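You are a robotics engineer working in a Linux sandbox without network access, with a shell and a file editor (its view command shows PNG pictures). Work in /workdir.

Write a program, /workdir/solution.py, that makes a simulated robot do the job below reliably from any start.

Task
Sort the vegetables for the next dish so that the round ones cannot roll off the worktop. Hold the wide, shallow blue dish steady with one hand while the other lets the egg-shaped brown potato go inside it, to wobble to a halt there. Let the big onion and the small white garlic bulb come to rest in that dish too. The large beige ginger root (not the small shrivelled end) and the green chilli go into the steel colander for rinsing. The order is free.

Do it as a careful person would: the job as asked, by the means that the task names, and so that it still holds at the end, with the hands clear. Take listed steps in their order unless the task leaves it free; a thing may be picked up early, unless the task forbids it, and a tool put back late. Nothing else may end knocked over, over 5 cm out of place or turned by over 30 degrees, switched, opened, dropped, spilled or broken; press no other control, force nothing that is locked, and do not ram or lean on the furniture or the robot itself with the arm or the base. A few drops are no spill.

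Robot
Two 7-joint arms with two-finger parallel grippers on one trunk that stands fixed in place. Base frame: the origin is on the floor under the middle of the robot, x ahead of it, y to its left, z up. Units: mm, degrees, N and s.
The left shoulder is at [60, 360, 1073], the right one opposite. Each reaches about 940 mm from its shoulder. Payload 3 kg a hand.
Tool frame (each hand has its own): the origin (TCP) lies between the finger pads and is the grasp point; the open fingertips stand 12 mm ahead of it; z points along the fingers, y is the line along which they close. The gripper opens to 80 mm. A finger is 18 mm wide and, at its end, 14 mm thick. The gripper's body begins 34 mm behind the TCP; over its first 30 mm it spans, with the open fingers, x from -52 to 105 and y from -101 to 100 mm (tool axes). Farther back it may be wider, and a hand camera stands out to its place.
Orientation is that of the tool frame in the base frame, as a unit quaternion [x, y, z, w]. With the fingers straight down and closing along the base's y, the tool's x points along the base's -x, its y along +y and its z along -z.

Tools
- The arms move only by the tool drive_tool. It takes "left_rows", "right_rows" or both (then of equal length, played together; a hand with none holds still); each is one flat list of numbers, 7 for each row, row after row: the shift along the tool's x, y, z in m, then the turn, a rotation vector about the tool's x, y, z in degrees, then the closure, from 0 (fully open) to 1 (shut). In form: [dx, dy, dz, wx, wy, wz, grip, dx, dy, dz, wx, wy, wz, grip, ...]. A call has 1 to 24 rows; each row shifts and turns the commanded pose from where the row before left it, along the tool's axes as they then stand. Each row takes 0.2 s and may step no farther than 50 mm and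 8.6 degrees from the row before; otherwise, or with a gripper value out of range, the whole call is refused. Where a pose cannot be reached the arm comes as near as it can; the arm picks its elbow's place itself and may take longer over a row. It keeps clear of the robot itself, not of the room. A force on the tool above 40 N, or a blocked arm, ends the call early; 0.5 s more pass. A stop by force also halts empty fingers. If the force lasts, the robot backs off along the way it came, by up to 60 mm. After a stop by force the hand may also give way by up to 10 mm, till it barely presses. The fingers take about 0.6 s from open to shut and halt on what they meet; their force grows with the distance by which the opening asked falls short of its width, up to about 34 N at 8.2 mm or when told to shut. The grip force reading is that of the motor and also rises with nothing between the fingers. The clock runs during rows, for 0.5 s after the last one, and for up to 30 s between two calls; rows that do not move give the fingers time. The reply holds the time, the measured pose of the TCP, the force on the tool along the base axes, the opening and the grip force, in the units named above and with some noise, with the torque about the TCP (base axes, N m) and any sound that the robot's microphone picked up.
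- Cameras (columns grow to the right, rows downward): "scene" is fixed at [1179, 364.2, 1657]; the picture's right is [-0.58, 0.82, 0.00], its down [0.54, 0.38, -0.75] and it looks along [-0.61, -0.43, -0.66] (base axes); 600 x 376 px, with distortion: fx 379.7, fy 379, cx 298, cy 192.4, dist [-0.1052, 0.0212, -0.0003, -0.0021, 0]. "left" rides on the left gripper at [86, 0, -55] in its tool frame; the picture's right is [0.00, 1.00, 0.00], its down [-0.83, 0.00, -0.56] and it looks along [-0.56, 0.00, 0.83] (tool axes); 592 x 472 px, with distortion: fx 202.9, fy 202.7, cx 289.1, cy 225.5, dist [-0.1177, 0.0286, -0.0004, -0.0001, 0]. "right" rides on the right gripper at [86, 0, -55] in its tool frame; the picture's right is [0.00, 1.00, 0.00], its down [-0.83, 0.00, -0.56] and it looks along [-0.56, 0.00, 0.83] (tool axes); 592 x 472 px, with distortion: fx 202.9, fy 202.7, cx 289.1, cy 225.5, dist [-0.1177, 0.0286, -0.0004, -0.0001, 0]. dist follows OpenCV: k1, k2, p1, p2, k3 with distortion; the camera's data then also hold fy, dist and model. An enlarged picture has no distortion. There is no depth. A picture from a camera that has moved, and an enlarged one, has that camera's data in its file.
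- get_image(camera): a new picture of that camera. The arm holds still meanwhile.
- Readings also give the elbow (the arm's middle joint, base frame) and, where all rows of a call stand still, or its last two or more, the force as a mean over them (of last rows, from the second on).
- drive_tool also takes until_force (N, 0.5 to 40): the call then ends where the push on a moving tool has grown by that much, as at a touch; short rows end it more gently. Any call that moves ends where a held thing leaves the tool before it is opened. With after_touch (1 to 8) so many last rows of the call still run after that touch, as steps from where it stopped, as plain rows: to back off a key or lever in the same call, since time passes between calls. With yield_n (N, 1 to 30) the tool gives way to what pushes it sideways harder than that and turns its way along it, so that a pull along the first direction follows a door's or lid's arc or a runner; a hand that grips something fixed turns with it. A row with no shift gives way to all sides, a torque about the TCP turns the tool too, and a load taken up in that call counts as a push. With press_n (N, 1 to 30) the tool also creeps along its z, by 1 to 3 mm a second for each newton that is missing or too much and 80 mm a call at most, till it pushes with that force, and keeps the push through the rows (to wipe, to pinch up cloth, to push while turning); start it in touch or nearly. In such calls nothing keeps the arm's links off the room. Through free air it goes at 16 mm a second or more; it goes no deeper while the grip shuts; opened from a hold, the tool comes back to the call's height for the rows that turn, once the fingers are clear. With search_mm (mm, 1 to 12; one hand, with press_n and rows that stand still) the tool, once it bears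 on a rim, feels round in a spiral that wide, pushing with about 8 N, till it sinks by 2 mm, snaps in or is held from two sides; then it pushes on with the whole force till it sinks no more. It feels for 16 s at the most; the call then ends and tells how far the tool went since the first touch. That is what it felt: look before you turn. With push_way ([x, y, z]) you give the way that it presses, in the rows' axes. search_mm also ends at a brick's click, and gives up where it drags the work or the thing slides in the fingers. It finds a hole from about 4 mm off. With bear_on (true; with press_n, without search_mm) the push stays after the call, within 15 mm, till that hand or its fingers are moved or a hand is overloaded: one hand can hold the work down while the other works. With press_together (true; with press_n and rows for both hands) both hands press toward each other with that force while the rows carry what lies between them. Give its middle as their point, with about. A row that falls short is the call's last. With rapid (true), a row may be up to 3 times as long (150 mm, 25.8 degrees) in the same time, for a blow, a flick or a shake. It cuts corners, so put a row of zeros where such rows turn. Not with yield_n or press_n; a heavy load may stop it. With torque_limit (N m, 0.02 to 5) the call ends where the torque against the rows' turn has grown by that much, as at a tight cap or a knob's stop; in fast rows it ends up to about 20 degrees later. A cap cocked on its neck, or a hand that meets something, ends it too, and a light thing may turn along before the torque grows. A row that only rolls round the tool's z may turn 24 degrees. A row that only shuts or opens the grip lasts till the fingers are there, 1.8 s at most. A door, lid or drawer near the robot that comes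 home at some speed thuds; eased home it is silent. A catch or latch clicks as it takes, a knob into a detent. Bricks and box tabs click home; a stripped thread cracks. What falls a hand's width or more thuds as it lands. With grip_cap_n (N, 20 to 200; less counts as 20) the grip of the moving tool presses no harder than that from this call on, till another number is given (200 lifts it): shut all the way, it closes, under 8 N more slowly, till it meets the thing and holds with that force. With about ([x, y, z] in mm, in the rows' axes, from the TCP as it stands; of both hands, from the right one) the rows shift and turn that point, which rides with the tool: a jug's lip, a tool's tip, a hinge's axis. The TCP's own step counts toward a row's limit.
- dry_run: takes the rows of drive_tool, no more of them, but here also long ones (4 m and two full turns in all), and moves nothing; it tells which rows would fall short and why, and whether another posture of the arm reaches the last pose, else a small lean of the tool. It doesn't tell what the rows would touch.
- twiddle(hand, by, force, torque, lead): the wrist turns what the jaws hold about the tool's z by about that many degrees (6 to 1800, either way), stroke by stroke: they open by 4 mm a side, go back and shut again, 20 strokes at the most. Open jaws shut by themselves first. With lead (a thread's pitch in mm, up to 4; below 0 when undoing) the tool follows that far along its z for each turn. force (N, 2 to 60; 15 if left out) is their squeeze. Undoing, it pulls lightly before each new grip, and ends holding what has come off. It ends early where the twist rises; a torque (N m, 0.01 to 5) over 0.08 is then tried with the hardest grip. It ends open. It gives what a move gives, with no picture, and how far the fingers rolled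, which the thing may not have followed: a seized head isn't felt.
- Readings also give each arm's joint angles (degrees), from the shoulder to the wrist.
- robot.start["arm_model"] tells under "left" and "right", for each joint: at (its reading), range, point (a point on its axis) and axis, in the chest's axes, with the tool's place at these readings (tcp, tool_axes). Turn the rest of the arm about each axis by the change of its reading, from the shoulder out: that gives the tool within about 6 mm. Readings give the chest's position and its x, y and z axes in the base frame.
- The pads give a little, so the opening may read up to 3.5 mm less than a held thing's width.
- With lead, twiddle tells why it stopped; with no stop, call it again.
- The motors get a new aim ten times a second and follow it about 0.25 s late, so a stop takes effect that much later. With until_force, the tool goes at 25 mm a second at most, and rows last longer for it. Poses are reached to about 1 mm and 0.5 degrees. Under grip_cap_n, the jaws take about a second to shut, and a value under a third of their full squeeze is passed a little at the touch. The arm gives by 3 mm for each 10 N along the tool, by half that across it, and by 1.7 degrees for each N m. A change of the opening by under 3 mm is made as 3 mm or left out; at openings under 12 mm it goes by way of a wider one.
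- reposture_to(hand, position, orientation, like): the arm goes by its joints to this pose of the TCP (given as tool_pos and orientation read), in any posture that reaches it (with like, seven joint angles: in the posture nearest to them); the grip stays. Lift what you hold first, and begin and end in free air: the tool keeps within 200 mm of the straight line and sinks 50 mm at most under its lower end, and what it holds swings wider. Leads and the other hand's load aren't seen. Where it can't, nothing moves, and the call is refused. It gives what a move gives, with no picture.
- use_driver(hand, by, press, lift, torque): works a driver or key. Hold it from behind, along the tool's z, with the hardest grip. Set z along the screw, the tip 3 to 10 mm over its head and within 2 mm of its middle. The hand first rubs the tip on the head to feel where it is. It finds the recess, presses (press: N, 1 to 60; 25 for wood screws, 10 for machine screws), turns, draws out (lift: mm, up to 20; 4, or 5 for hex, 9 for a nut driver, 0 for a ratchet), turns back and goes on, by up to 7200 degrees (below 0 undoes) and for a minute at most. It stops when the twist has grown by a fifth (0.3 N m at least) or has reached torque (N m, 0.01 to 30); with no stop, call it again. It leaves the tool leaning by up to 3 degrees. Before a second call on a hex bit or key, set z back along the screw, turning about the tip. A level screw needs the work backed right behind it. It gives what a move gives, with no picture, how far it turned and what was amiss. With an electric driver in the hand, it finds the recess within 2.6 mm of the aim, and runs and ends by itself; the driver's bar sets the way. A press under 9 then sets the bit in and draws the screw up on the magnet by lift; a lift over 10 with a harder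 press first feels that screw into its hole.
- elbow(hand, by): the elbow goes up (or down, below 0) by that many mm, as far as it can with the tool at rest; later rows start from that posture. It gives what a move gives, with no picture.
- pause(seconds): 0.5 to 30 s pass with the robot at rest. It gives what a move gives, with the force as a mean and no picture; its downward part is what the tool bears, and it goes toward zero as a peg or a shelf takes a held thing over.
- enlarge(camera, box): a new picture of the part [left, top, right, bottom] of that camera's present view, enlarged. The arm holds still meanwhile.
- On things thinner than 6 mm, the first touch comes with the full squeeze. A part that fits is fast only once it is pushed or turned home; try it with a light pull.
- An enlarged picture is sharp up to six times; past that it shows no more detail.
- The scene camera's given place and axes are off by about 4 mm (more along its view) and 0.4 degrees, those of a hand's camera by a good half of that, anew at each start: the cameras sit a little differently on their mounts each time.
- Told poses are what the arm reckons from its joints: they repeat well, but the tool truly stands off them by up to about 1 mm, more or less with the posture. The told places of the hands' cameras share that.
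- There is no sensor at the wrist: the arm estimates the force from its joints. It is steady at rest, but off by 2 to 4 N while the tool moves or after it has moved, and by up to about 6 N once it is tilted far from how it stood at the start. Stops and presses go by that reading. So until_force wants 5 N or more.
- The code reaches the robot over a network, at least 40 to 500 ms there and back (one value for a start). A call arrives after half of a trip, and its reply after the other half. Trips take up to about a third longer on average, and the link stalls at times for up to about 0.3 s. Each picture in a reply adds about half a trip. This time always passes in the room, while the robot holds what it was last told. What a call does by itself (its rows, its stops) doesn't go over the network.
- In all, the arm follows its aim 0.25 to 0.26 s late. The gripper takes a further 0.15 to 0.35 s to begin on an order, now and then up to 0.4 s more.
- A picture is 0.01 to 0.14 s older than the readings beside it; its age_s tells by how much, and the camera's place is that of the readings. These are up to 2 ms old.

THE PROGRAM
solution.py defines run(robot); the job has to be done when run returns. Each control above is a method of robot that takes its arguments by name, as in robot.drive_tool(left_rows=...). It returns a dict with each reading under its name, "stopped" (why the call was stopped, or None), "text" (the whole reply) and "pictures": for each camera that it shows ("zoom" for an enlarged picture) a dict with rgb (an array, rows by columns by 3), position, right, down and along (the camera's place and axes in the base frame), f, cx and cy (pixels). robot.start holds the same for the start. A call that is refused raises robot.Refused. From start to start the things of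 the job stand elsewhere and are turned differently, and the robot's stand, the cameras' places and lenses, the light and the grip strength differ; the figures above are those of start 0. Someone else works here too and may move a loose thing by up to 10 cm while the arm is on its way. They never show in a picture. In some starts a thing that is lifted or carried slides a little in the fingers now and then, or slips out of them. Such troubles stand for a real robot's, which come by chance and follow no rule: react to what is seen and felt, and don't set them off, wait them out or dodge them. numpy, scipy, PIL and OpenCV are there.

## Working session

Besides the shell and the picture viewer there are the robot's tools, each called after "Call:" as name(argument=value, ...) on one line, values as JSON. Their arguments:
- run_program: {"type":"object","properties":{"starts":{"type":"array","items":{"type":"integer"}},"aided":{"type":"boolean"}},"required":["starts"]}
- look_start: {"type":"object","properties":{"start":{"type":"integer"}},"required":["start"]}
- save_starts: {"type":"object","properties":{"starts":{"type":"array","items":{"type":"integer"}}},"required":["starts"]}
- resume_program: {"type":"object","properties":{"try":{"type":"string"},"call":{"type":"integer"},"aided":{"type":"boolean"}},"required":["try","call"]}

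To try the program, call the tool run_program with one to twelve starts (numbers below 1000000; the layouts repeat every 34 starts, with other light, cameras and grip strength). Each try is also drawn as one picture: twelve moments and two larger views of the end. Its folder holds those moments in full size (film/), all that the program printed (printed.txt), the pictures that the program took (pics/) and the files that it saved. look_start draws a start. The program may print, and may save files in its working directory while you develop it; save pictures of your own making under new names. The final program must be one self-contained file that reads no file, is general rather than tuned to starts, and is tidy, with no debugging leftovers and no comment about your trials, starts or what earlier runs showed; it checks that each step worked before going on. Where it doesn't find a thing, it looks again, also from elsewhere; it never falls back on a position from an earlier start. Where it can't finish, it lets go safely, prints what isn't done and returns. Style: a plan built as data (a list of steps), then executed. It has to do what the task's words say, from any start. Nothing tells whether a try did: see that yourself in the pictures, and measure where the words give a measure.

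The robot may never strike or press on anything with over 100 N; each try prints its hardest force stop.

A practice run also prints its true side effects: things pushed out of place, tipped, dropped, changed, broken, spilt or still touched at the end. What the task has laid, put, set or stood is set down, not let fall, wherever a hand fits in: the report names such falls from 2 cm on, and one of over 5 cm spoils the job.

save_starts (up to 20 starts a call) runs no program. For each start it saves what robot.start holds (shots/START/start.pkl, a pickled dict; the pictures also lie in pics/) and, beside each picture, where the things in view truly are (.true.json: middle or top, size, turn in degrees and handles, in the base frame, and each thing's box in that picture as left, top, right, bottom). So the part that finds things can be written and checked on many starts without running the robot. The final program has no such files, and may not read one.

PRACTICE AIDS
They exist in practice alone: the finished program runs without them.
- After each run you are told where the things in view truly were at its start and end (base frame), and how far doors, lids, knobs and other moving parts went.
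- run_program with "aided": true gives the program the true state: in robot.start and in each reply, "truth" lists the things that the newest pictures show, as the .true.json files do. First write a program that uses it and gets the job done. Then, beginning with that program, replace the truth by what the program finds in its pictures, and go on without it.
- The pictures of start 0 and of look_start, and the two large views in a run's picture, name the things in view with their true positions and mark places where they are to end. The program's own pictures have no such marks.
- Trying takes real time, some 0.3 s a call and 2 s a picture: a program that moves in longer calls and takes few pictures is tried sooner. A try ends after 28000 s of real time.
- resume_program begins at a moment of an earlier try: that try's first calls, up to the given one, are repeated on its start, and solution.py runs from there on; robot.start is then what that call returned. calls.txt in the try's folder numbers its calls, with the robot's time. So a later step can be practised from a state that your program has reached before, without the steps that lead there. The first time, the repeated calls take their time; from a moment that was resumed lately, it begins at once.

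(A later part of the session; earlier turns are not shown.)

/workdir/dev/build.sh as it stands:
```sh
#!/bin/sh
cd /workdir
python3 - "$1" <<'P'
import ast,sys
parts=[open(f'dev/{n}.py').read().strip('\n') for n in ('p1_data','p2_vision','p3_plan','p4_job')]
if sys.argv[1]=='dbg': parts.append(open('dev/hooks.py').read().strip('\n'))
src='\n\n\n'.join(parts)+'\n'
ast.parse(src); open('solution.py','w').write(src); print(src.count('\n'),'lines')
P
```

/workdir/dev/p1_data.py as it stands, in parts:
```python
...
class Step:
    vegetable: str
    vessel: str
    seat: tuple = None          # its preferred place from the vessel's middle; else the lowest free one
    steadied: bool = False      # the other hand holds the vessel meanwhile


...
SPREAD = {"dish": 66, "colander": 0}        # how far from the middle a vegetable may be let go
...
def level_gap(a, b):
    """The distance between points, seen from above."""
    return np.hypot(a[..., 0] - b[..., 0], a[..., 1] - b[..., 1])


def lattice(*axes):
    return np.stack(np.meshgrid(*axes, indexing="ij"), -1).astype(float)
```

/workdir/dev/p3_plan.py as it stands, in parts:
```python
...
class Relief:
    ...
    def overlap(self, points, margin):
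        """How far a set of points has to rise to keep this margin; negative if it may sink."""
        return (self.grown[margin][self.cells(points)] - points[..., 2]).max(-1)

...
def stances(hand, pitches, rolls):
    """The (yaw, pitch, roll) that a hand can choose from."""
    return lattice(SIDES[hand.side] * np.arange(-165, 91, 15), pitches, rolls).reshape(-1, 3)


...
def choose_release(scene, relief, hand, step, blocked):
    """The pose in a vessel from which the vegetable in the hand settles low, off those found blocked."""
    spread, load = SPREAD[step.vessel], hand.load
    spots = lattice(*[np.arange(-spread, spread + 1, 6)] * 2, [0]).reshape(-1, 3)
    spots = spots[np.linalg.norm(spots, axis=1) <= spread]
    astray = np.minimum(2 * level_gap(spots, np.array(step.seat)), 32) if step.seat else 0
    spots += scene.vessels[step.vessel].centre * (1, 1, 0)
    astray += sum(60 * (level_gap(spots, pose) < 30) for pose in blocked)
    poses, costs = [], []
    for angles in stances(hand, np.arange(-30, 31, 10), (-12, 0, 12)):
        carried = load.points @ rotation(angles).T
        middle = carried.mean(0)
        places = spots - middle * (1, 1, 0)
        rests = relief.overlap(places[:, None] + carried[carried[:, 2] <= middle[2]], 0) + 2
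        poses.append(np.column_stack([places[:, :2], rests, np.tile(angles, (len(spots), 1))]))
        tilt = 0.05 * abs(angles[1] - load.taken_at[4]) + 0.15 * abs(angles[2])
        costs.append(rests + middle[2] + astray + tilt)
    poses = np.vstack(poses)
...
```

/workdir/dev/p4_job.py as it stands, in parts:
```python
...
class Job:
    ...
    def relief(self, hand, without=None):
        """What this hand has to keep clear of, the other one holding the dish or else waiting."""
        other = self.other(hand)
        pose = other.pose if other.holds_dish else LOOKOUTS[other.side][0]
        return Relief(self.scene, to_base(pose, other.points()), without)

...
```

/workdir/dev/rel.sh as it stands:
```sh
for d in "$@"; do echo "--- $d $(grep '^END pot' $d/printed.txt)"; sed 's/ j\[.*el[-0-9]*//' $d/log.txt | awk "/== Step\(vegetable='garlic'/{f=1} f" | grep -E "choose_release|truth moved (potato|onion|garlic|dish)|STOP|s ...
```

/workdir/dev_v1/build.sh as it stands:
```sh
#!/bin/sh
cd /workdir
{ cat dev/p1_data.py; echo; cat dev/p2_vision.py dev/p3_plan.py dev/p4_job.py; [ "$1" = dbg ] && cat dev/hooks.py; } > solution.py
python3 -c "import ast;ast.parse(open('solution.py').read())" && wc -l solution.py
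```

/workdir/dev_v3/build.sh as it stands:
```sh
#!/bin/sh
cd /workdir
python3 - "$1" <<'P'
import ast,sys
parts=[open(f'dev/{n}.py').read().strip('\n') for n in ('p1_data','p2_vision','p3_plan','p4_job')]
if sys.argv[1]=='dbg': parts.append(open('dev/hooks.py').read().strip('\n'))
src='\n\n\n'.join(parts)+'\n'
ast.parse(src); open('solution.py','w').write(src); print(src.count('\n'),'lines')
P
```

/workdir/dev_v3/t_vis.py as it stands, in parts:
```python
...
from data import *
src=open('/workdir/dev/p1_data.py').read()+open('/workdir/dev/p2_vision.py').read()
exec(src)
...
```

```bash
cd /workdir; python3 - <<'E'
s=open('dev/p3_plan.py').read()
a=s.index("    spread, load = SPREAD[step.vessel], hand.load"); b=s.index("    poses, costs = [], []\n    for angles in stances(hand, np.arange(-30, 31, 10), (-12, 0, 12)):")
new='''    spread, load, centre = SPREAD[step.vessel], hand.load, scene.vessels[step.vessel].centre
    spots = lattice(*[np.arange(-spread, spread + 1, 6)] * 2, [0]).reshape(-1, 3)
    spots = spots[np.linalg.norm(spots, axis=1) <= spread] + centre * (1, 1, 0)
    astray = sum(60 * (level_gap(spots, pose) < 30) for pose in blocked)
    if step.seat and not blocked:
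        seat = centre + (*step.seat, 0)
        if relief.overlap(seat[None], 16) < 0:
            astray = 2 * level_gap(spots, seat)
'''
s=s[:a]+new+s[b:]
open('dev/p3_plan.py','w').write(s)
s=open('dev/p1_data.py').read()
s=s.replace("# its preferred place from the vessel's middle; else the lowest free one","# its place from the vessel's middle if that is free; else the lowest one")
open('dev/p1_data.py','w').write(s)
E
python3 dev/t_plan2.py "[[('g',(-30,6)),('p',(12,42)),('o',None)],[('g',(6,30)),('p',(12,42)),('o',None)],[('g',(30,6)),('p',(12,42)),('o',None)],[('g',(-18,24)),('p',(12,42)),('o',None)]]" 2>&1 | tail -30
```

```text
[('g', (-30, 6)), ('p', (12, 42)), ('o', None)]
(640, -50) g[-30.   6. 931.] bot908+5 [-30. -10.  12.] | p[ 12.  42. 964.] bot930+2 [30. 20.  0.] hold-10 gap25 | o[ 24. -30. 945.] bot909+2 [-45. -10.   0.]
(690, -100) g[-30.   6. 931.] bot908+5 [-30. -10.  12.] | p[ 12.  42. 968.] bot934+2 [-90. -20.   0.] hold-10 gap31 | o[ 12. -42. 951.] bot914+2 [-60. -20.   0.]
(740, -50) g[-30.   6. 931.] bot908+5 [-30. -10.  12.] | p[ 12.  42. 967.] bot936+2 [-105.  -10.  -12.] hold-10 gap25 | o[  6. -42. 950.] bot913+2 [-60. -20.   0.]
(740, -100) g[-30.   6. 933.] bot909+6 [-15. -20.   0.] | p[ 12.  42. 968.] bot930+2 [-60. -30.  12.] hold-10 gap33 | o[ 18. -42. 954.] bot916+3 [-60. -30. -12.]
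(667, 0) g[-30.   6. 931.] bot905+11 [-15.  10.   0.] | p[ 12.  42. 962.] bot934+2 [-90.   0.   0.] hold-10 gap15 | o[ -0. -42. 950.] bot914+2 [-90.   0.   0.]
[('g', (6, 30)), ('p', (12, 42)), ('o', None)]
(640, -50) g[  6.  30. 928.] bot905+8 [-75.  10. -12.] | p[-48.  12. 961.] bot927+2 [-105.  -20.    0.] hold-10 gap11 | o[  6. -36. 943.] bot908+2 [-75.   0.   0.]
(690, -100) g[  6.  30. 931.] bot906+9 [-75.   0. -12.] | p[-48.  12. 962.] bot928+2 [-105.  -20.    0.] hold-10 gap11 | o[ -6. -48. 959.] bot922+2 [-30. -20.   0.]
(740, -50) g[  6.  30. 933.] bot908+7 [-90. -10. -12.] | p[-54.  12. 964.] bot930+2 [-105.  -20.    0.] hold-10 gap12 | o[ 36. -24. 952.] bot914+2 [-60. -30.   0.]
(740, -100) g[  6.  30. 934.] bot907+8 [-75. -20. -12.] | p[-48.  30. 965.] bot937+2 [-90.   0. -12.] hold-10 gap13 | o[ -6. -42. 955.] bot915+4 [-30. -30.   0.]
(667, 0) g[  6.  30. 928.] bot905+8 [-75.  10. -12.] | p[-48.  12. 961.] bot927+2 [-105.  -20.    0.] hold-10 gap11 | o[  6. -36. 943.] bot908+2 [-75.   0.   0.]
[('g', (30, 6)), ('p', (12, 42)), ('o', None)]
(640, -50) g[ 30.   6. 928.] bot905+6 [-15. -10. -12.] | p[-48.  18. 959.] bot928+2 [-105.  -10.    0.] hold-10 gap11 | o[ -6. -42. 950.] bot915+2 [-75.   0.   0.]
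(690, -100) g[ 30.   6. 928.] bot905+6 [-165.   30.    0.] | p[-18.  24. 957.] bot983+-61 [-60. -30.   0.] hold-10 gap16 | o[-54. -36. 971.] bot992+-53 [-165.   20.    0.]
(740, -50) g[ 30.   6. 928.] bot905+6 [-165.   30.    0.] | p[-18.  24. 957.] bot983+-61 [-60. -30.   0.] hold-10 gap16 | o[-48. -42. 971.] bot937+2 [-150.   30.    0.]
(740, -100) g[ 30.   6. 938.] bot905+15 [-165.   30.  -12.] | p[-18.  24. 958.] bot983+-61 [-60. -30.   0.] hold-10 gap16 | o[-48. -42. 990.] bot938+18 [ 45. -10.  12.]
(667, 0) g[ 30.   6. 928.] bot905+6 [-15. -10. -12.] | p[-48.  18. 959.] bot928+2 [-105.  -10.    0.] hold-10 gap11 | o[ -6. -42. 950.] bot915+2 [-75.   0.   0.]
[('g', (-18, 24)), ('p', (12, 42)), ('o', None)]
(640, -50) g[-18.  24. 929.] bot905+8 [-30.  10. -12.] | p[ 48.  -0. 960.] bot925+2 [-90. -20.   0.] hold-10 gap13 | o[-18. -36. 948.] bot913+2 [-120.   10.    0.]
(690, -100) g[-18.  24. 931.] bot907+6 [-30. -10. -12.] | p[ 42.  24. 963.] bot925+2 [-60. -30.   0.] hold-10 gap12 | o[ -6. -36. 947.] bot911+2 [-105.  -10.  -12.]
(740, -50) g[-18.  24. 931.] bot907+6 [-30. -10. -12.] | p[ 42.  24. 963.] bot925+2 [-60. -30.   0.] hold-10 gap12 | o[-24. -36. 953.] bot919+2 [-135.   30.  -12.]
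(740, -100) g[-18.  24. 934.] bot908+8 [-60. -20.   0.] | p[ 42.  24. 963.] bot925+2 [-60. -30.   0.] hold-10 gap12 | o[-30. -36. 958.] bot921+2 [-45. -20.   0.]
(667, 0) g[-18.  24. 929.] bot905+8 [-30.  10. -12.] | p[ 48.  -0. 960.] bot925+2 [-90. -20.   0.] hold-10 gap13 | o[-18. -36. 952.] bot917+2 [45. 10.  0.]
```

```bash
cd /workdir; sh dev/build.sh dbg
```

```text
1452 lines
```

Call:
run_program(starts=[80,81,84,86,87,106], aided=true)

```text
start 80: the program ran to its end; ended at 336 s after 198 calls; force stops 0; side effects: none; picture: runs/026_start80/film.png
truly, at the start (base frame, mm): potato middle [632.0, 261.0, 926.0], turned -53.0 degrees; serving dish middle [690.0, -50.0, 922.0], turned -90.0 degrees; onion middle [755.0, 329.0, 939.0], turned 33.0 degrees; garlic bulb middle [593.0, 110.0, 926.0], turned -171.0 degrees; ginger root middle [713.0, -262.0, 914.0], turned -156.0 degrees; colander middle [680.0, -480.0, 962.0], turned -90.0 degrees; chilli middle [591.0, -252.0, 911.0], turned -120.0 degrees
truly, at the end (base frame, mm): potato middle [709.0, -29.0, 936.0], turned -57.0 degrees; serving dish middle [690.0, -52.0, 922.0], turned -90.0 degrees; onion middle [689.0, -90.0, 955.0], turned -157.0 degrees; garlic bulb middle [658.0, -57.0, 932.0], turned 157.0 degrees; ginger root middle [675.0, -501.0, 943.0], turned -131.0 degrees; colander middle [679.0, -515.0, 962.0], turned -86.0 degrees; chilli middle [693.0, -515.0, 931.0], turned -99.0 degrees; middle burner knob middle [877.0, -350.0, 917.0], turned to 0.0 degrees (shut 0.0, open 170.0); whole chayote middle [940.0, 170.0, 952.0], turned -150.0 degrees; left burner knob middle [877.0, -230.0, 917.0], turned to 0.0 degrees (shut 0.0, open 170.0);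 kitchen scale tare button middle [895.0, 443.0, 919.0], slid to -0.0 (shut 0.0, open 2.0); whole chayote middle [1000.0, 290.0, 955.0], turned -65.0 degrees; wooden board middle [980.0, 215.0, 911.0], turned -88.0 degrees; red silicone spatula middle [993.0, -449.0, 912.0], turned -82.0 degrees
truly, parts that move: middle burner knob turns from 0 (shut) to 170 (open) degrees: 0 at the start, 0 to 0 on the way, 0 at the end; left burner knob turns from 0 (shut) to 170 (open) degrees: 0 at the start, 0 to 0 on the way, 0 at the end; kitchen scale tare button slides from 0 (shut) to 2 (open) mm: -0 at the start, -0 to -0 on the way, -0 at the end; store cupboard door turns from 0 (shut) to 108 (open) degrees: 0 at the start, 0 to 0 on the way, 0 at the end; right burner knob turns from 0 (shut) to 170 (open) degrees: 0 at the start, 0 to 0 on the way, 0 at the end
Setback: the ginger doesn't stay where it is
All the vegetables are sorted.
END potato r30 z936 garlic r32 z932 onion r38 z955

start 81: the program ran to its end; ended at 305 s after 155 calls; force stops 0; side effects: none; picture: runs/026_start81/film.png
truly, at the start (base frame, mm): potato middle [669.0, 430.0, 926.0], turned -131.0 degrees; serving dish middle [715.0, -16.0, 922.0], turned -101.0 degrees; onion middle [781.0, 188.0, 939.0], turned -166.0 degrees; garlic bulb middle [727.0, 312.0, 926.0], turned -116.0 degrees; ginger root middle [813.0, -246.0, 914.0], turned 99.0 degrees; colander middle [698.0, -514.0, 962.0], turned 87.0 degrees; chilli middle [685.0, -254.0, 911.0], turned 130.0 degrees
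truly, at the end (base frame, mm): potato middle [735.0, 4.0, 933.0], turned 135.0 degrees; serving dish middle [715.0, -17.0, 922.0], turned -101.0 degrees; onion middle [724.0, -57.0, 958.0], turned -140.0 degrees; garlic bulb middle [685.0, -28.0, 933.0], turned -131.0 degrees; ginger root middle [713.0, -519.0, 942.0], turned -173.0 degrees; colander middle [698.0, -514.0, 962.0], turned 87.0 degrees; chilli middle [687.0, -520.0, 932.0], turned 97.0 degrees; middle burner knob middle [927.0, -350.0, 917.0], turned to 0.0 degrees (shut 0.0, open 170.0); left burner knob middle [927.0, -230.0, 917.0], turned to 0.0 degrees (shut 0.0, open 170.0); whole chayote middle [990.0, 171.0, 952.0], turned -150.0 degrees; kitchen scale tare button middle [945.0, 444.0, 919.0], slid to -0.0 (shut 0.0, open 2.0); whole chayote middle [1050.0, 290.0, 955.0], turned -65.0 degrees; wooden board middle [1030.0, 215.0, 911.0], turned -88.0 degrees
truly, parts that move: middle burner knob turns from 0 (shut) to 170 (open) degrees: 0 at the start, 0 to 0 on the way, 0 at the end; left burner knob turns from 0 (shut) to 170 (open) degrees: 0 at the start, 0 to 0 on the way, 0 at the end; kitchen scale tare button slides from 0 (shut) to 2 (open) mm: -0 at the start, -0 to -0 on the way, -0 at the end; store cupboard door turns from 0 (shut) to 108 (open) degrees: 0 at the start, 0 to 0 on the way, 0 at the end; right burner knob turns from 0 (shut) to 170 (open) degrees: 0 at the start, 0 to 0 on the way, 0 at the end; left pan cupboard door turns from 0 (shut) to 108 (open) degrees: 0 at the start, 0 to 0 on the way, 0 at the end
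All the vegetables are sorted.
END potato r29 z933 garlic r32 z933 onion r41 z958

start 84: the program ran to its end; ended at 251 s after 155 calls; force stops 0; side effects: none; picture: runs/026_start84/film.png
truly, at the start (base frame, mm): potato middle [558.0, 331.0, 926.0], turned -89.0 degrees; serving dish middle [640.0, -50.0, 922.0], turned -90.0 degrees; onion middle [664.0, 385.0, 939.0], turned -145.0 degrees; garlic bulb middle [661.0, 239.0, 926.0], turned 93.0 degrees; ginger root middle [701.0, -242.0, 914.0], turned 103.0 degrees; colander middle [630.0, -480.0, 962.0], turned -90.0 degrees; chilli middle [618.0, -240.0, 911.0], turned -103.0 degrees; left burner knob middle [827.0, -230.0, 917.0], turned to 0.0 degrees (shut 0.0, open 170.0)
truly, at the end (base frame, mm): potato middle [656.0, -21.0, 954.0], turned -143.0 degrees; serving dish middle [640.0, -52.0, 922.0], turned -90.0 degrees; onion middle [651.0, -87.0, 950.0], turned 157.0 degrees; garlic bulb middle [610.0, -52.0, 932.0], turned 93.0 degrees; ginger root middle [616.0, -476.0, 945.0], turned 123.0 degrees; colander middle [630.0, -480.0, 962.0], turned -90.0 degrees; chilli middle [631.0, -477.0, 933.0], turned -60.0 degrees; middle burner knob middle [827.0, -350.0, 917.0], turned to 0.0 degrees (shut 0.0, open 170.0); whole chayote middle [890.0, 170.0, 952.0], turned -150.0 degrees; left burner knob middle [827.0, -230.0, 917.0], turned to 0.0 degrees (shut 0.0, open 170.0); whole chayote middle [950.0, 290.0, 955.0], turned -65.0 degrees; kitchen scale tare button middle [845.0, 443.0, 919.0], slid to -0.0 (shut 0.0, open 2.0); wooden board middle [930.0, 215.0, 911.0], turned -88.0 degrees; red silicone spatula middle [943.0, -449.0, 912.0], turned -82.0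 degrees; kitchen scale middle [930.0, 500.0, 909.0], turned -89.0 degrees; turner middle [940.0, -15.0, 910.0], turned 0.0 degrees
truly, parts that move: left burner knob turns from 0 (shut) to 170 (open) degrees: 0 at the start, 0 to 0 on the way, 0 at the end; middle burner knob turns from 0 (shut) to 170 (open) degrees: 0 at the start, 0 to 0 on the way, 0 at the end; kitchen scale tare button slides from 0 (shut) to 2 (open) mm: -0 at the start, -0 to -0 on the way, -0 at the end; right burner knob turns from 0 (shut) to 170 (open) degrees: 0 at the start, 0 to 0 on the way, 0 at the end; store cupboard door turns from 0 (shut) to 108 (open) degrees: 0 at the start, 0 to 0 on the way, 0 at the end
All the vegetables are sorted.
END potato r35 z954 garlic r30 z932 onion r37 z950

start 86: the program ran to its end; ended at 289 s after 153 calls; force stops 0; side effects: none; picture: runs/026_start86/film.png
truly, at the start (base frame, mm): potato middle [609.0, 413.0, 926.0], turned -81.0 degrees; serving dish middle [680.0, -25.0, 922.0], turned 174.0 degrees; onion middle [628.0, 237.0, 939.0], turned 136.0 degrees; garlic bulb middle [793.0, 312.0, 926.0], turned 141.0 degrees; ginger root middle [763.0, -260.0, 914.0], turned 155.0 degrees; colander middle [680.0, -480.0, 962.0], turned -90.0 degrees; chilli middle [639.0, -249.0, 911.0], turned -70.0 degrees
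truly, at the end (base frame, mm): potato middle [701.0, 0.0, 938.0], turned -60.0 degrees; serving dish middle [680.0, -27.0, 922.0], turned 174.0 degrees; onion middle [681.0, -66.0, 953.0], turned 40.0 degrees; garlic bulb middle [650.0, -24.0, 932.0], turned 103.0 degrees; ginger root middle [672.0, -478.0, 944.0], turned 179.0 degrees; colander middle [680.0, -479.0, 962.0], turned -89.0 degrees; chilli middle [697.0, -476.0, 932.0], turned -83.0 degrees; middle burner knob middle [877.0, -350.0, 917.0], turned to 0.0 degrees (shut 0.0, open 170.0); whole chayote middle [940.0, 170.0, 952.0], turned -150.0 degrees; left burner knob middle [877.0, -230.0, 917.0], turned to 0.0 degrees (shut 0.0, open 170.0); kitchen scale tare button middle [895.0, 443.0, 919.0], slid to -0.0 (shut 0.0, open 2.0); whole chayote middle [1000.0, 290.0, 955.0], turned -65.0 degrees; wooden board middle [980.0, 215.0, 911.0], turned -88.0 degrees; red silicone spatula middle [993.0, -449.0, 912.0], turned -82.0 degrees
truly, parts that move: middle burner knob turns from 0 (shut) to 170 (open) degrees: 0 at the start, 0 to 0 on the way, 0 at the end; left burner knob turns from 0 (shut) to 170 (open) degrees: 0 at the start, 0 to 0 on the way, 0 at the end; kitchen scale tare button slides from 0 (shut) to 2 (open) mm: -0 at the start, -0 to -0 on the way, -0 at the end; store cupboard door turns from 0 (shut) to 108 (open) degrees: 0 at the start, 0 to 0 on the way, 0 at the end; right burner knob turns from 0 (shut) to 170 (open) degrees: 0 at the start, 0 to 0 on the way, 0 at the end
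All the vegetables are sorted.
END potato r34 z938 garlic r30 z932 onion r39 z953

start 87: the program ran to its end; ended at 278 s after 151 calls; force stops 0; side effects: none; picture: runs/026_start87/film.png
truly, at the start (base frame, mm): potato middle [576.0, 242.0, 926.0], turned -107.0 degrees; serving dish middle [640.0, -50.0, 922.0], turned -90.0 degrees; onion middle [685.0, 321.0, 939.0], turned 55.0 degrees; garlic bulb middle [599.0, 141.0, 926.0], turned 164.0 degrees; ginger root middle [672.0, -256.0, 914.0], turned -96.0 degrees; colander middle [608.0, -529.0, 962.0], turned 91.0 degrees; chilli middle [543.0, -258.0, 911.0], turned 61.0 degrees; whole chayote middle [890.0, 170.0, 952.0], turned -150.0 degrees
truly, at the end (base frame, mm): potato middle [662.0, -31.0, 937.0], turned -59.0 degrees; serving dish middle [640.0, -52.0, 922.0], turned -90.0 degrees; onion middle [640.0, -94.0, 956.0], turned -56.0 degrees; garlic bulb middle [609.0, -51.0, 932.0], turned -175.0 degrees; ginger root middle [615.0, -534.0, 944.0], turned -129.0 degrees; colander middle [608.0, -529.0, 962.0], turned 91.0 degrees; chilli middle [597.0, -524.0, 931.0], turned 54.0 degrees; middle burner knob middle [827.0, -350.0, 917.0], turned to 0.0 degrees (shut 0.0, open 170.0); whole chayote middle [890.0, 170.0, 952.0], turned -150.0 degrees; left burner knob middle [827.0, -230.0, 917.0], turned to 0.0 degrees (shut 0.0, open 170.0); whole chayote middle [950.0, 290.0, 955.0], turned -65.0 degrees; kitchen scale tare button middle [845.0, 443.0, 919.0], slid to -0.0 (shut 0.0, open 2.0); wooden board middle [930.0, 215.0, 911.0], turned -88.0 degrees; red silicone spatula middle [943.0, -449.0, 912.0], turned -82.0 degrees; kitchen scale middle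 [930.0, 500.0, 909.0], turned -89.0 degrees; turner middle [940.0, -15.0, 910.0], turned 0.0 degrees
truly, parts that move: middle burner knob turns from 0 (shut) to 170 (open) degrees: 0 at the start, 0 to 0 on the way, 0 at the end; left burner knob turns from 0 (shut) to 170 (open) degrees: 0 at the start, 0 to 0 on the way, 0 at the end; kitchen scale tare button slides from 0 (shut) to 2 (open) mm: -0 at the start, -0 to -0 on the way, -0 at the end; store cupboard door turns from 0 (shut) to 108 (open) degrees: 0 at the start, 0 to 0 on the way, 0 at the end; right burner knob turns from 0 (shut) to 170 (open) degrees: 0 at the start, 0 to 0 on the way, 0 at the end
All the vegetables are sorted.
END potato r30 z937 garlic r31 z932 onion r42 z956

start 106: the program ran to its end; ended at 255 s after 149 calls; force stops 0; side effects: none; picture: runs/026_start106/film.png
truly, at the start (base frame, mm): potato middle [678.0, 113.0, 926.0], turned -73.0 degrees; serving dish middle [691.0, -86.0, 922.0], turned -178.0 degrees; onion middle [704.0, 344.0, 939.0], turned -30.0 degrees; garlic bulb middle [823.0, 186.0, 926.0], turned 0.0 degrees; ginger root middle [818.0, -310.0, 914.0], turned -58.0 degrees; colander middle [697.0, -596.0, 962.0], turned 94.0 degrees; chilli middle [665.0, -266.0, 911.0], turned 1.0 degrees
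truly, at the end (base frame, mm): potato middle [706.0, -63.0, 933.0], turned -36.0 degrees; serving dish middle [690.0, -88.0, 922.0], turned -177.0 degrees; onion middle [695.0, -122.0, 951.0], turned -169.0 degrees; garlic bulb middle [658.0, -96.0, 934.0], turned -33.0 degrees; ginger root middle [681.0, -595.0, 938.0], turned 12.0 degrees; colander middle [697.0, -596.0, 962.0], turned 94.0 degrees; chilli middle [719.0, -605.0, 932.0], turned -106.0 degrees; middle burner knob middle [927.0, -400.0, 917.0], turned to 0.0 degrees (shut 0.0, open 170.0); left burner knob middle [927.0, -280.0, 917.0], turned to 0.0 degrees (shut 0.0, open 170.0); kitchen scale tare button middle [945.0, 393.0, 919.0], slid to -0.0 (shut 0.0, open 2.0); whole chayote middle [990.0, 120.0, 952.0], turned -150.0 degrees; whole chayote middle [1050.0, 240.0, 955.0], turned -65.0 degrees; wooden board middle [1030.0, 165.0, 911.0], turned -88.0 degrees
truly, parts that move: middle burner knob turns from 0 (shut) to 170 (open) degrees: 0 at the start, 0 to 0 on the way, 0 at the end; left burner knob turns from 0 (shut) to 170 (open) degrees: 0 at the start, 0 to 0 on the way, 0 at the end; kitchen scale tare button slides from 0 (shut) to 2 (open) mm: -0 at the start, -0 to -0 on the way, -0 at the end; store cupboard door turns from 0 (shut) to 108 (open) degrees: 0 at the start, 0 to 0 on the way, 0 at the end; right burner knob turns from 0 (shut) to 170 (open) degrees: 0 at the start, 0 to 0 on the way, 0 at the end
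Setback: the ginger slipped out of the right hand
All the vegetables are sorted.
END potato r30 z933 garlic r33 z934 onion r34 z951
```

```bash
cd /workdir; sh dev/rel.sh runs/026_start*
```

```text
--- runs/026_start106 END potato r30 z933 garlic r33 z934 onion r34 z951
left ['garlic', []] [659.  -77.9 936.4 -30.  -10.   12. ] open
      garlic [661. -78. 938.] tilt 13
      garlic [663. -86. 932.] tilt 8
left ['potato', []] [700.6 -44.2 963.6 -90.    0.  -12. ] open
      potato [706. -66. 933.] tilt 15
      garlic [659. -98. 934.] tilt 17
left ['onion', []] [ 693.9 -131.1  967.6  -75.   -30.     0. ]
      onion [ 694. -130.  965.] tilt 60
      onion [ 695. -122.  951.] tilt 68
--- runs/026_start80 END potato r30 z936 garlic r32 z932 onion r38 z955
left ['garlic', []] [659.9 -43.1 935.5 -30.    0.   12. ] open
      garlic [661. -44. 940.] tilt 12
      garlic [659. -49. 932.] tilt 1
left ['potato', []] [ 700.2   -7.5  964.  -105.     0.     0. 
      potato [708. -29. 936.] tilt 14
      garlic [659. -61. 933.] tilt 4
left ['onion', []] [ 693.5 -102.   970.   -75.   -20.     0. ]
      STOP   #182 t308.2 l n5 {'until_force': 7.0} -> [ 694.  -101.7  975.3  -75.1  -20.    -0. ] w69.4 g25.6 F[0.1, 1.3,
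      onion [ 693. -103.  972.] tilt 50
      onion [689. -90. 955.] tilt 68
      garlic [658. -57. 932.] tilt 2
--- runs/026_start81 END potato r29 z933 garlic r32 z933 onion r41 z958
left ['garlic', []] [683.5  -9.5 936.8 -15.  -10.    0. ] open
      garlic [683.  -9. 941.] tilt 20
      garlic [694. -12. 932.] tilt 0
left ['potato', []] [726.5  27.1 961.9 -75.  -10.    0. ] open
      potato [735.   4. 933.] tilt 6
      garlic [686. -29. 932.] tilt 2
left ['onion', []] [719.5 -66.8 969.5 -75.  -20.    0. ] open 
      onion [719. -66. 967.] tilt 50
      onion [724. -57. 958.] tilt 58
--- runs/026_start84 END potato r35 z954 garlic r30 z932 onion r37 z950
left ['garlic', []] [610.5 -41.  936.2 -15.   10.    0. ] open
      garlic [609. -40. 942.] tilt 0
      garlic [611. -40. 933.] tilt 6
left ['potato', []] [ 646.2  -10.8  969.  -150.   -20.     0. 
      potato [658. -25. 953.] tilt 37
      garlic [611. -56. 933.] tilt 4
left ['onion', []] [661.4 -97.6 969.1 -60.  -10.    0. ] open 
      onion [662. -97. 964.] tilt 39
      potato [656. -21. 954.] tilt 33
      onion [651. -87. 950.] tilt 48
      garlic [610. -52. 932.] tilt 3
--- runs/026_start86 END potato r34 z938 garlic r30 z932 onion r39 z953
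left ['garlic', []] [651.3 -16.1 936.3 -30.  -10.   12. ] open
      garlic [653. -16. 941.] tilt 12
      garlic [651. -21. 932.] tilt 0
left ['potato', []] [692.9  21.7 964.6 -90.    0.    0. ] open
      potato [701.   0. 938.] tilt 24
left ['onion', []] [681.8 -72.4 964.2 -75.  -10.    0. ] open 
      onion [683. -69. 960.] tilt 43
      onion [681. -66. 953.] tilt 50
--- runs/026_start87 END potato r30 z937 garlic r31 z932 onion r42 z956
left ['garlic', []] [611.  -46.  936.2 -15.   10.    0. ] open
      garlic [610. -46. 941.] tilt 0
      garlic [610. -46. 932.] tilt 0
left ['potato', []] [651.8  -8.2 966.2 -90.  -10.    0. ] open
      potato [663. -30. 937.] tilt 17
left ['onion', []] [ 633.8 -100.   964.1  -90.     0.     0. ]
      onion [634. -97. 964.] tilt 32
      onion [640. -94. 956.] tilt 45
```

```bash
cd /workdir; sed 's/ j\[.*el[-0-9]*//' runs/026_start80/log.txt | awk "/vegetable='ginger'/{f=1} /vegetable='garlic'/{f=0} f" | grep -vE "SCENE" | cut -c1-150 | head -100
```

```text
== Step(vegetable='ginger', vessel='colander', seat=None, steadied=False)
choose_grasp right ['ginger'] [ 737.  -246.7  920.    30.     0.     0. ] open 56 cost 23.9 w 27.418584287042087  (0.1s)
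choose_grasp right ['ginger'] [ 737.  -246.7  920.    30.     0.     0. ] open 56 cost 23.9 w 27.418584287042087  (0.1s)
  #33 t55.0 r n14  -> [ 736.5 -245.7 1065.5   29.7    0.    -0. ] w79.6 g0.0 F[0.0, -1.3, -0.2] 
LOOK v13 right chilli@col~[-0.9 -2.2] dish~[-2.   0.5] ginger~[-6.6 -1.2]
choose_grasp right ['ginger'] [ 707.7 -263.1  919.9   30.    10.     0. ] open 80 cost 25.8 w 65.363448015713  (0.1s)
  #36 t57.4 r n4  -> [ 708.1 -264.  1065.    30.3   10.    -0.2] w79.6 g0.2 F[-0.3, -0.7, 0.6] 
LOOK v15 right chilli@col~[-0.9 -2.2] dish~[-1.2  0.2] ginger~[-6.6 -1.6]
choose_grasp right ['ginger'] [ 707.8 -263.6  919.9   30.    10.     0. ] open 80 cost 25.2 w 64.63139720814412  (0.1s)
  #39 t59.9 r n4  -> [ 707.6 -263.4  984.8   30.3   10.2   -0.3] w79.6 g0.1 F[-0.2, -0.7, -0.4] 
   truth moved ginger [ 713. -262.  914.] [ 683. -292.  914.] tilt 0
LOOK v17 right ginger~[ 5.2 10.5]
   truth moved ginger [ 683. -292.  914.] [ 660. -313.  914.] tilt 0
choose_grasp right ['ginger'] [ 693.9 -278.5  919.6   35.    20.     0. ] open 80 cost 48.7 w 65.55496127183011  (0.2s)
  #42 t62.5 r n5  -> [ 706.9 -263.1 1044.7   30.3   10.1   -0.4] w79.6 g0.1 F[0.0, -0.5, -0.4] 
  #43 t64.0 r n4  -> [ 694.  -277.9 1064.5   34.7   19.8    0.6] w79.6 g0.1 F[0.0, -0.9, -0.7] 
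LOOK v19 right chilli@col~[-0.9 -2.2] dish~[-1.   0.5] ginger~[-5.5 -1.6]
choose_grasp right ['ginger'] [ 686.4 -282.6  923.9   45.    10.    12. ] open 48 cost 100.2 w 26.45584412271571 BY_END (0.8s)
  #46 t67.8 r n6  -> [ 686.3 -282.8 1064.9   44.9   10.1   11.8] w79.6 g0.1 F[0.7, -0.8, -0.2] 
LOOK v21 right chilli@col~[-0.9 -1. ] colander~[-1.2  0.8] dish~[-0.8  0.8] ginger~[-5.7 -1.8]
choose_grasp right ['ginger'] [ 661.  -287.8  927.7  -85.   -20.   -12. ] open 80 cost 118.6 w 63.98425168015544 BY_END (0.9s)
  #49 t75.1 r n24  -> [ 662.9 -288.1 1065.9  -74.9  -21.2   -7.5] w79.6 g0.1 F[0.2, 0.2, -0.3] 
  #50 t76.3 r n3  -> [ 661.8 -288.6 1065.1  -84.7  -20.   -11.7] w79.6 g0.2 F[0.5, -0.2, -0.7] 
LOOK v23 right ginger~[-4.9  0.3]
choose_grasp right ['ginger'] [ 683.3 -282.7  923.6   45.    10.    12. ] open 45 cost 108.2 w 26.45584412271571 BY_END (0.9s)
  #53 t83.5 r n24  -> [ 681.3 -282.9 1065.9   34.5    6.6   14.5] w79.6 g0.0 F[-0.4, -1.0, -0.3] 
  #54 t84.7 r n3  -> [ 682.8 -281.8 1065.6   44.8    9.6   12.3] w79.6 g0.1 F[-0.4, -0.3, -0.3] 
LOOK v25 right chilli@col~[-1.1 -0.7] colander~[-1.5  1. ] dish~[-1.   0.5] ginger~[-5.7 -1.8]
choose_grasp right ['ginger'] [ 686.6 -283.   923.8   40.    10.    12. ] open 47 cost 106.7 w 25.83944617424521 BY_END (0.8s)
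Setback: the ginger doesn't stay where it is
  #57 t89.2 r n10  -> [ 690.7 -350.3 1180.4    0.1    8.     0.1] w79.6 g0.0 F[0.1, 0.2, 0.1] 
LOOK v27 left dish~[-2.2  0. ] garlic~[0. 1.] onion~[-2.5 -1.8] potato~[ 0.7 -1.4]
LOOK v28 right chilli@col~[-2.1 -1.3] colander~[-2.  1.] dish~[-1.2  1. ] garlic~[  3.2 -10.2] ginger~[-7.2  0.3]
== Step(vegetable='ginger', vessel='colander', seat=None, steadied=False)
  #61 t95.2 r n17  -> [ 677.1 -530.6 1162.8  -90.5   19.9    0.3] w79.6 g0.1 F[0.2, 1.1, 0.1] 
LOOK v30 right chilli@col~[-1.1 -1.2] colander~[0.2 1.2] ginger~[10.  18.8]
choose_rim_hold right ['colander'] [ 606.3 -566.8 1020.   -40.     0.    -5. ] open 44 cost 0.0 w None  (0.0s)
  #63 t99.1 r n12  -> [ 606.2 -567.  1064.6  -39.6   -0.1   -5.3] w79.6 g0.1 F[-0.5, 0.3, -0.8] 
  #64 t101.1 r n1  -> [ 606.2 -567.1 1064.4  -39.6   -0.1   -5.3] w43.5 g0.1 F[-0.5, 0.3, -0.9] 
  #65 t103.6 r n6 {'until_force': 7.0} -> [ 607.5 -566.6 1020.   -40.1    0.1   -4.9] w43.5 g0.0 F[-0.6, -0.1, 0.2] 
  #66 t105.6 r n1 {'grip_cap_n': 20.0} -> [ 607.5 -566.5 1020.   -40.     0.    -5.5] w11.2 g16.2 F[-0.6, 0.2, 0.1] 
  #67 t106.8 r n3  -> [ 607.5 -566.5 1020.   -40.     0.1   -5.4] w11.2 g16.3 F[-0.7, 0.3, 0.2] 
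  #68 t109.2 r n8 {'until_force': 7.0} -> [ 612.4 -606.2 1020.2  -39.9   -0.2   -5.6] w11.7 g16.9 F[-1.2, 2.9, 0.2] 
  #69 t110.5 r n1  -> [ 612.8 -606.8 1020.1  -40.4    0.1   -4.9] w24.7 g0.0 F[-0.8, 1.2, -0.9] 
  #70 t111.9 r n4  -> [ 612.9 -606.8 1020.3  -40.4    0.1   -4.9] w24.7 g0.0 F[-0.7, 1.2, -0.8] 
  #71 t113.3 r n4  -> [ 612.2 -606.1 1064.3  -40.4    0.1   -4.9] w24.7 g0.1 F[-0.2, -0.1, -1.1] 
  #72 t114.7 r n1  -> [ 612.3 -606.  1064.7  -40.4    0.1   -4.9] w80.1 g0.0 F[-0.2, 0.0, -1.1] 
  #73 t117.8 r n12  -> [ 680.6 -530.  1164.1  -89.7   19.9   -0.2] w80.1 g0.1 F[-1.2, -0.2, -1.2] 
   truth moved chilli [ 683. -473.  933.] [ 686. -509.  932.] tilt 36
   truth moved colander [ 680. -480.  962.] [ 679. -515.  962.] tilt 0
LOOK v31 right chilli@col~[-1.5 -3.1] colander~[0. 1.] ginger~[-1.  12.4]
choose_grasp right ['ginger'] [ 674.6 -295.9  919.6   45.    20.     0. ] open 74 cost 29.0 w 29.991378028648448  (0.1s)
choose_grasp right ['ginger'] [ 674.6 -295.9  919.6   45.    20.     0. ] open 74 cost 29.0 w 29.991378028648448  (0.1s)
  #75 t124.3 r n24  -> [ 674.2 -295.3 1064.4   45.1   20.1    0.1] w80.1 g0.2 F[0.7, -1.5, 0.6] 
LOOK v32 right chilli@col~[-1.5 -3.1] dish~[-0.8  0.2] ginger~[-5.9 -2.3]
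choose_grasp right ['ginger'] [ 654.5 -317.4  919.6   60.    20.     0. ] open 80 cost 38.7 w 62.99742261192857  (0.2s)
  #78 t126.9 r n4  -> [ 654.9 -318.2 1065.1   60.    19.8   -0.1] w80.1 g0.0 F[0.5, -0.5, 0.2] 
LOOK v34 right chilli@col~[-1.5 -3.1] ginger~[-5.3 -2.7]
choose_grasp right ['ginger'] [ 657.1 -314.5  919.6   55.    20.     0. ] open 80 cost 39.9 w 63.427206020863764  (0.2s)
  #81 t129.6 r n4  -> [ 656.6 -314.5  985.5   54.8   20.    -0.1] w80.1 g0.1 F[0.1, -0.6, -0.2] 
LOOK v36 right chilli@col~[-1.5 -3.1] ginger~[-6.  -2.8]
choose_grasp right ['ginger'] [ 654.  -317.6  919.6   60.    20.     0. ] open 80 cost 38.4 w 61.99742261192857  (0.2s)
  #84 t131.8 r n3  -> [ 654.3 -317.6  985.6   59.9   20.2    0.3] w80.1 g0.1 F[0.0, -0.6, -1.0] 
  #85 t135.2 r n8 {'until_force': 7.0} -> [ 654.  -317.   919.6   60.    20.    -0.2] w80.1 g0.0 F[-0.2, -1.6, 0.8] 
  #86 t136.9 r n1 {'grip_cap_n': 30} -> [ 654.  -316.9  919.7   60.    20.1   -0.3] w61.0 g25.9 F[-0.3, -1.5, 0.7] 
  #87 t138.2 r n3  -> [ 654.  -316.9  919.7   60.    20.1   -0.3] w61.0 g26.3 F[-0.2, -1.4, 0.8] 
  #88 t139.5 r n4  -> [ 654.1 -317.3  940.3   60.    20.    -0.2] w61.0 g26.5 F[-0.8, -0.7, -1.8] 
  #89 t142.9 r n14  -> [ 653.8 -317.7 1079.5   60.    20.    -0.2] w60.9 g26.1 F[0.7, -1.9, -1.4] 
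choose_release right ['ginger', []] [ 677.8 -516.5  958.6   45.    10.     0. ] open 74 cost 0.0 w None  (0.1s)
  #90 t146.1 r n12  -> [ 678.7 -516.7 1079.3   45.     9.8    0. ] w60.9 g25.7 F[-0.3, -0.5, -1.2] 
   truth moved ginger [ 660. -313.  914.] [ 685. -512. 1074.] tilt 7
has_moved colander {'if_unseen': True} False views 38 38
  #92 t151.8 r n13 {'until_force': 7.0} -> [ 677.2 -516.   958.7   45.1    9.9    0.1] w60.9 g25.5 F[-0.2, -0.3, 1.7] 
   truth moved ginger [ 685. -512. 1074.] [ 684. -512.  953.] tilt 7
has_moved colander {} False views 39 40
  #95 t153.5 r n1  -> [ 677.2 -516.   958.7   45.1    9.9    0.1] w73.8 g0.0 F[-0.2, -0.3, 1.3] 
  #96 t154.9 r n4  -> [ 677.2 -516.   958.7   45.1    9.9    0.1] w73.8 g0.1 F[-0.2, -0.2, 1.3] 
  #97 t157.1 r n8  -> [ 677.2 -516.1  988.6   45.1    9.9    0.1] w73.8 g0.1 F[1.0, -0.2, -1.4] 
  #98 t158.9 r n6  -> [ 677.2 -516.5 1064.5   45.1    9.9    0.1] w73.8 g0.0 F[-0.4, -1.0, -0.4] 
  #99 t159.9 r n1  -> [ 677.2 -516.5 1064.5   45.1    9.9    0.1] w79.7 g0.0 F[-0.4, -0.9, -0.3] 
  #100 t161.8 r n6  -> [ 705.8 -469.  1162.7   60.1   20.1   -0.2] w79.7 g0.1 F[0.3, -2.2, 0.8] 
   truth moved ginger [ 684. -511.  953.] [ 675. -501.  943.] tilt 28
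   truth moved chilli [ 686. -509.  932.] [ 693. -515.  931.] tilt 45
LOOK v41 right chilli@col~[-10.2   1.6] colander~[-1.8 -0.2] ginger@col~[-1.1 -1.1]
LOOK v42 right chilli@col~[-10.5   1.6] colander~[-2.  -0.2] ginger@col~[-0.8 -1.2]
```

```bash
cd /workdir; sed 's/ j\[.*el[-0-9]*//' runs/026_start106/log.txt | awk "/vegetable='ginger'/{f=1} /vegetable='garlic'/{f=0} f" | grep -vE "SCENE" | cut -c1-170 | head -50
```

```text
== Step(vegetable='ginger', vessel='colander', seat=None, steadied=False)
choose_grasp right ['ginger'] [ 814.  -314.6  919.9  -20.   -10.     0. ] open 78 cost 23.7 w 56.362399004054936  (0.1s)
choose_grasp right ['ginger'] [ 814.  -314.6  919.9  -20.   -10.     0. ] open 78 cost 23.7 w 56.362399004054936  (0.1s)
  #33 t55.6 r n17  -> [ 813.3 -315.3 1064.3  -20.2   -9.9    0.2] w80.2 g0.1 F[0.0, -0.4, 0.3] 
LOOK v13 right ginger~[-0.7 -4.1]
choose_grasp right ['ginger'] [ 808.2 -312.4  919.9  -15.   -10.     0. ] open 80 cost 24.0 w 54.851609598466844  (0.1s)
  #36 t57.9 r n4  -> [ 808.3 -312.1  985.7  -14.8   -9.9   -0.2] w80.2 g0.0 F[0.2, -0.3, -0.4] 
LOOK v15 right ginger~[-1.6 -4.1]
choose_grasp right ['ginger'] [ 819.5 -314.5  919.9  -30.   -10.     0. ] open 80 cost 23.2 w 58.73909236273087  (0.1s)
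  #39 t60.1 r n4  -> [ 819.8 -314.3  986.   -30.2   -9.7   -0. ] w80.2 g0.2 F[-0.4, 0.6, -0.6] 
  #40 t63.6 r n8 {'until_force': 7.0} -> [ 819.5 -314.7  920.2  -30.   -10.4   -0.1] w80.2 g0.1 F[0.5, -0.5, -1.0] 
  #41 t65.3 r n1 {'grip_cap_n': 30} -> [ 819.4 -314.4  920.8  -29.7  -10.4   -0. ] w61.2 g30.0 F[0.8, -0.1, 1.8] 
  #42 t66.5 r n3  -> [ 819.4 -314.3  920.8  -29.7  -10.4   -0. ] w61.2 g30.2 F[1.3, 0.0, 2.1] 
  #43 t67.9 r n4  -> [ 819.6 -314.9  941.   -29.7  -10.3   -0.1] w61.2 g30.5 F[-0.2, 0.8, -0.7] 
  #44 t71.2 r n14  -> [ 819.6 -314.6 1079.4  -29.7  -10.3   -0.1] w61.2 g30.2 F[0.4, 0.5, -1.0] 
choose_release right ['ginger', []] [ 698.1 -591.6  957.7   45.     0.     0. ] open 74 cost 0.0 w None  (0.1s)
  #45 t75.8 r n19  -> [ 698.6 -592.1 1080.7   44.8    0.3    0.1] w61.2 g29.6 F[-0.4, -0.2, -1.0] 
   truth moved ginger [ 818. -310.  914.] [ 694. -595. 1075.] tilt 11
has_moved colander {'if_unseen': True} False views 17 17
  #47 t80.6 r n13 {'until_force': 7.0} -> [ 697.1 -590.8  979.9   45.3   -0.1    0. ] w43.3 g0.1 F[-1.4, -0.5, -0.8]d thing left the tool; the commanded pose is now the m
  #48 t83.1 r n10  -> [ 696.4 -590.  1064.8   45.2   -0.1    0. ] w0.0 g23.6 F[0.2, -0.2, -0.7] 
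Setback: the ginger slipped out of the right hand
  #49 t84.3 r n1  -> [ 697.6 -590.6 1064.8   45.2   -0.1    0. ] w12.9 g0.1 F[0.2, 0.5, -0.5] 
  #50 t85.7 r n4  -> [ 697.6 -590.6 1064.8   45.2   -0.1    0. ] w12.9 g0.0 F[0.1, 0.2, -0.5] 
  #51 t87.3 r n1  -> [ 697.6 -590.5 1064.8   45.2   -0.1    0. ] w80.2 g0.1 F[0.2, 0.0, -0.4] 
  #52 t89.9 r n10  -> [ 689.  -349.6 1180.1    0.2    7.7    0.1] w80.2 g0.0 F[-0.7, -1.6, 0.3] 
   truth moved ginger [ 694. -595. 1075.] [ 681. -595.  938.] tilt 7
   truth moved chilli [ 695. -596.  933.] [ 719. -605.  932.] tilt 58
LOOK v18 left dish~[-1.2 -3.8] garlic~[-0.5 -1.5] onion~[-0.2 -3. ] potato~[-0.2 -2. ]
LOOK v19 right chilli@col~[-25.5   6.9] colander~[-2.8  0.8] dish~[-1.8  0.5] ginger@col~[ 7.4 -6.7]
== Step(vegetable='ginger', vessel='colander', seat=None, steadied=False)
```

```bash
cd /workdir; sh dev/build.sh; grep -n -E "truth|hooks|_Spy|JUT|log.txt" solution.py; awk 'length>115{print FNR": "$0}' solution.py; sed -n 17,35p solution.py; rm -rf dev_v4; cp -r dev dev_v4; cp solution.py dev_v4/solution_final.py
```

```text
1366 lines
# ---------------------------------------------------------------------------------- the plan

@dataclass(frozen=True)
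class Step:
    vegetable: str
    vessel: str
    seat: tuple = None          # its place from the vessel's middle if that is free; else the lowest one
    steadied: bool = False      # the other hand holds the vessel meanwhile


# Garlic and potato are seated side by side, which leaves the onion room low in the dish.
PLAN = [
    Step("chilli", "colander"),
    Step("ginger", "colander"),
    Step("garlic", "dish", seat=(-30, 6)),
    Step("potato", "dish", seat=(12, 42), steadied=True),
    Step("onion", "dish"),
]
```

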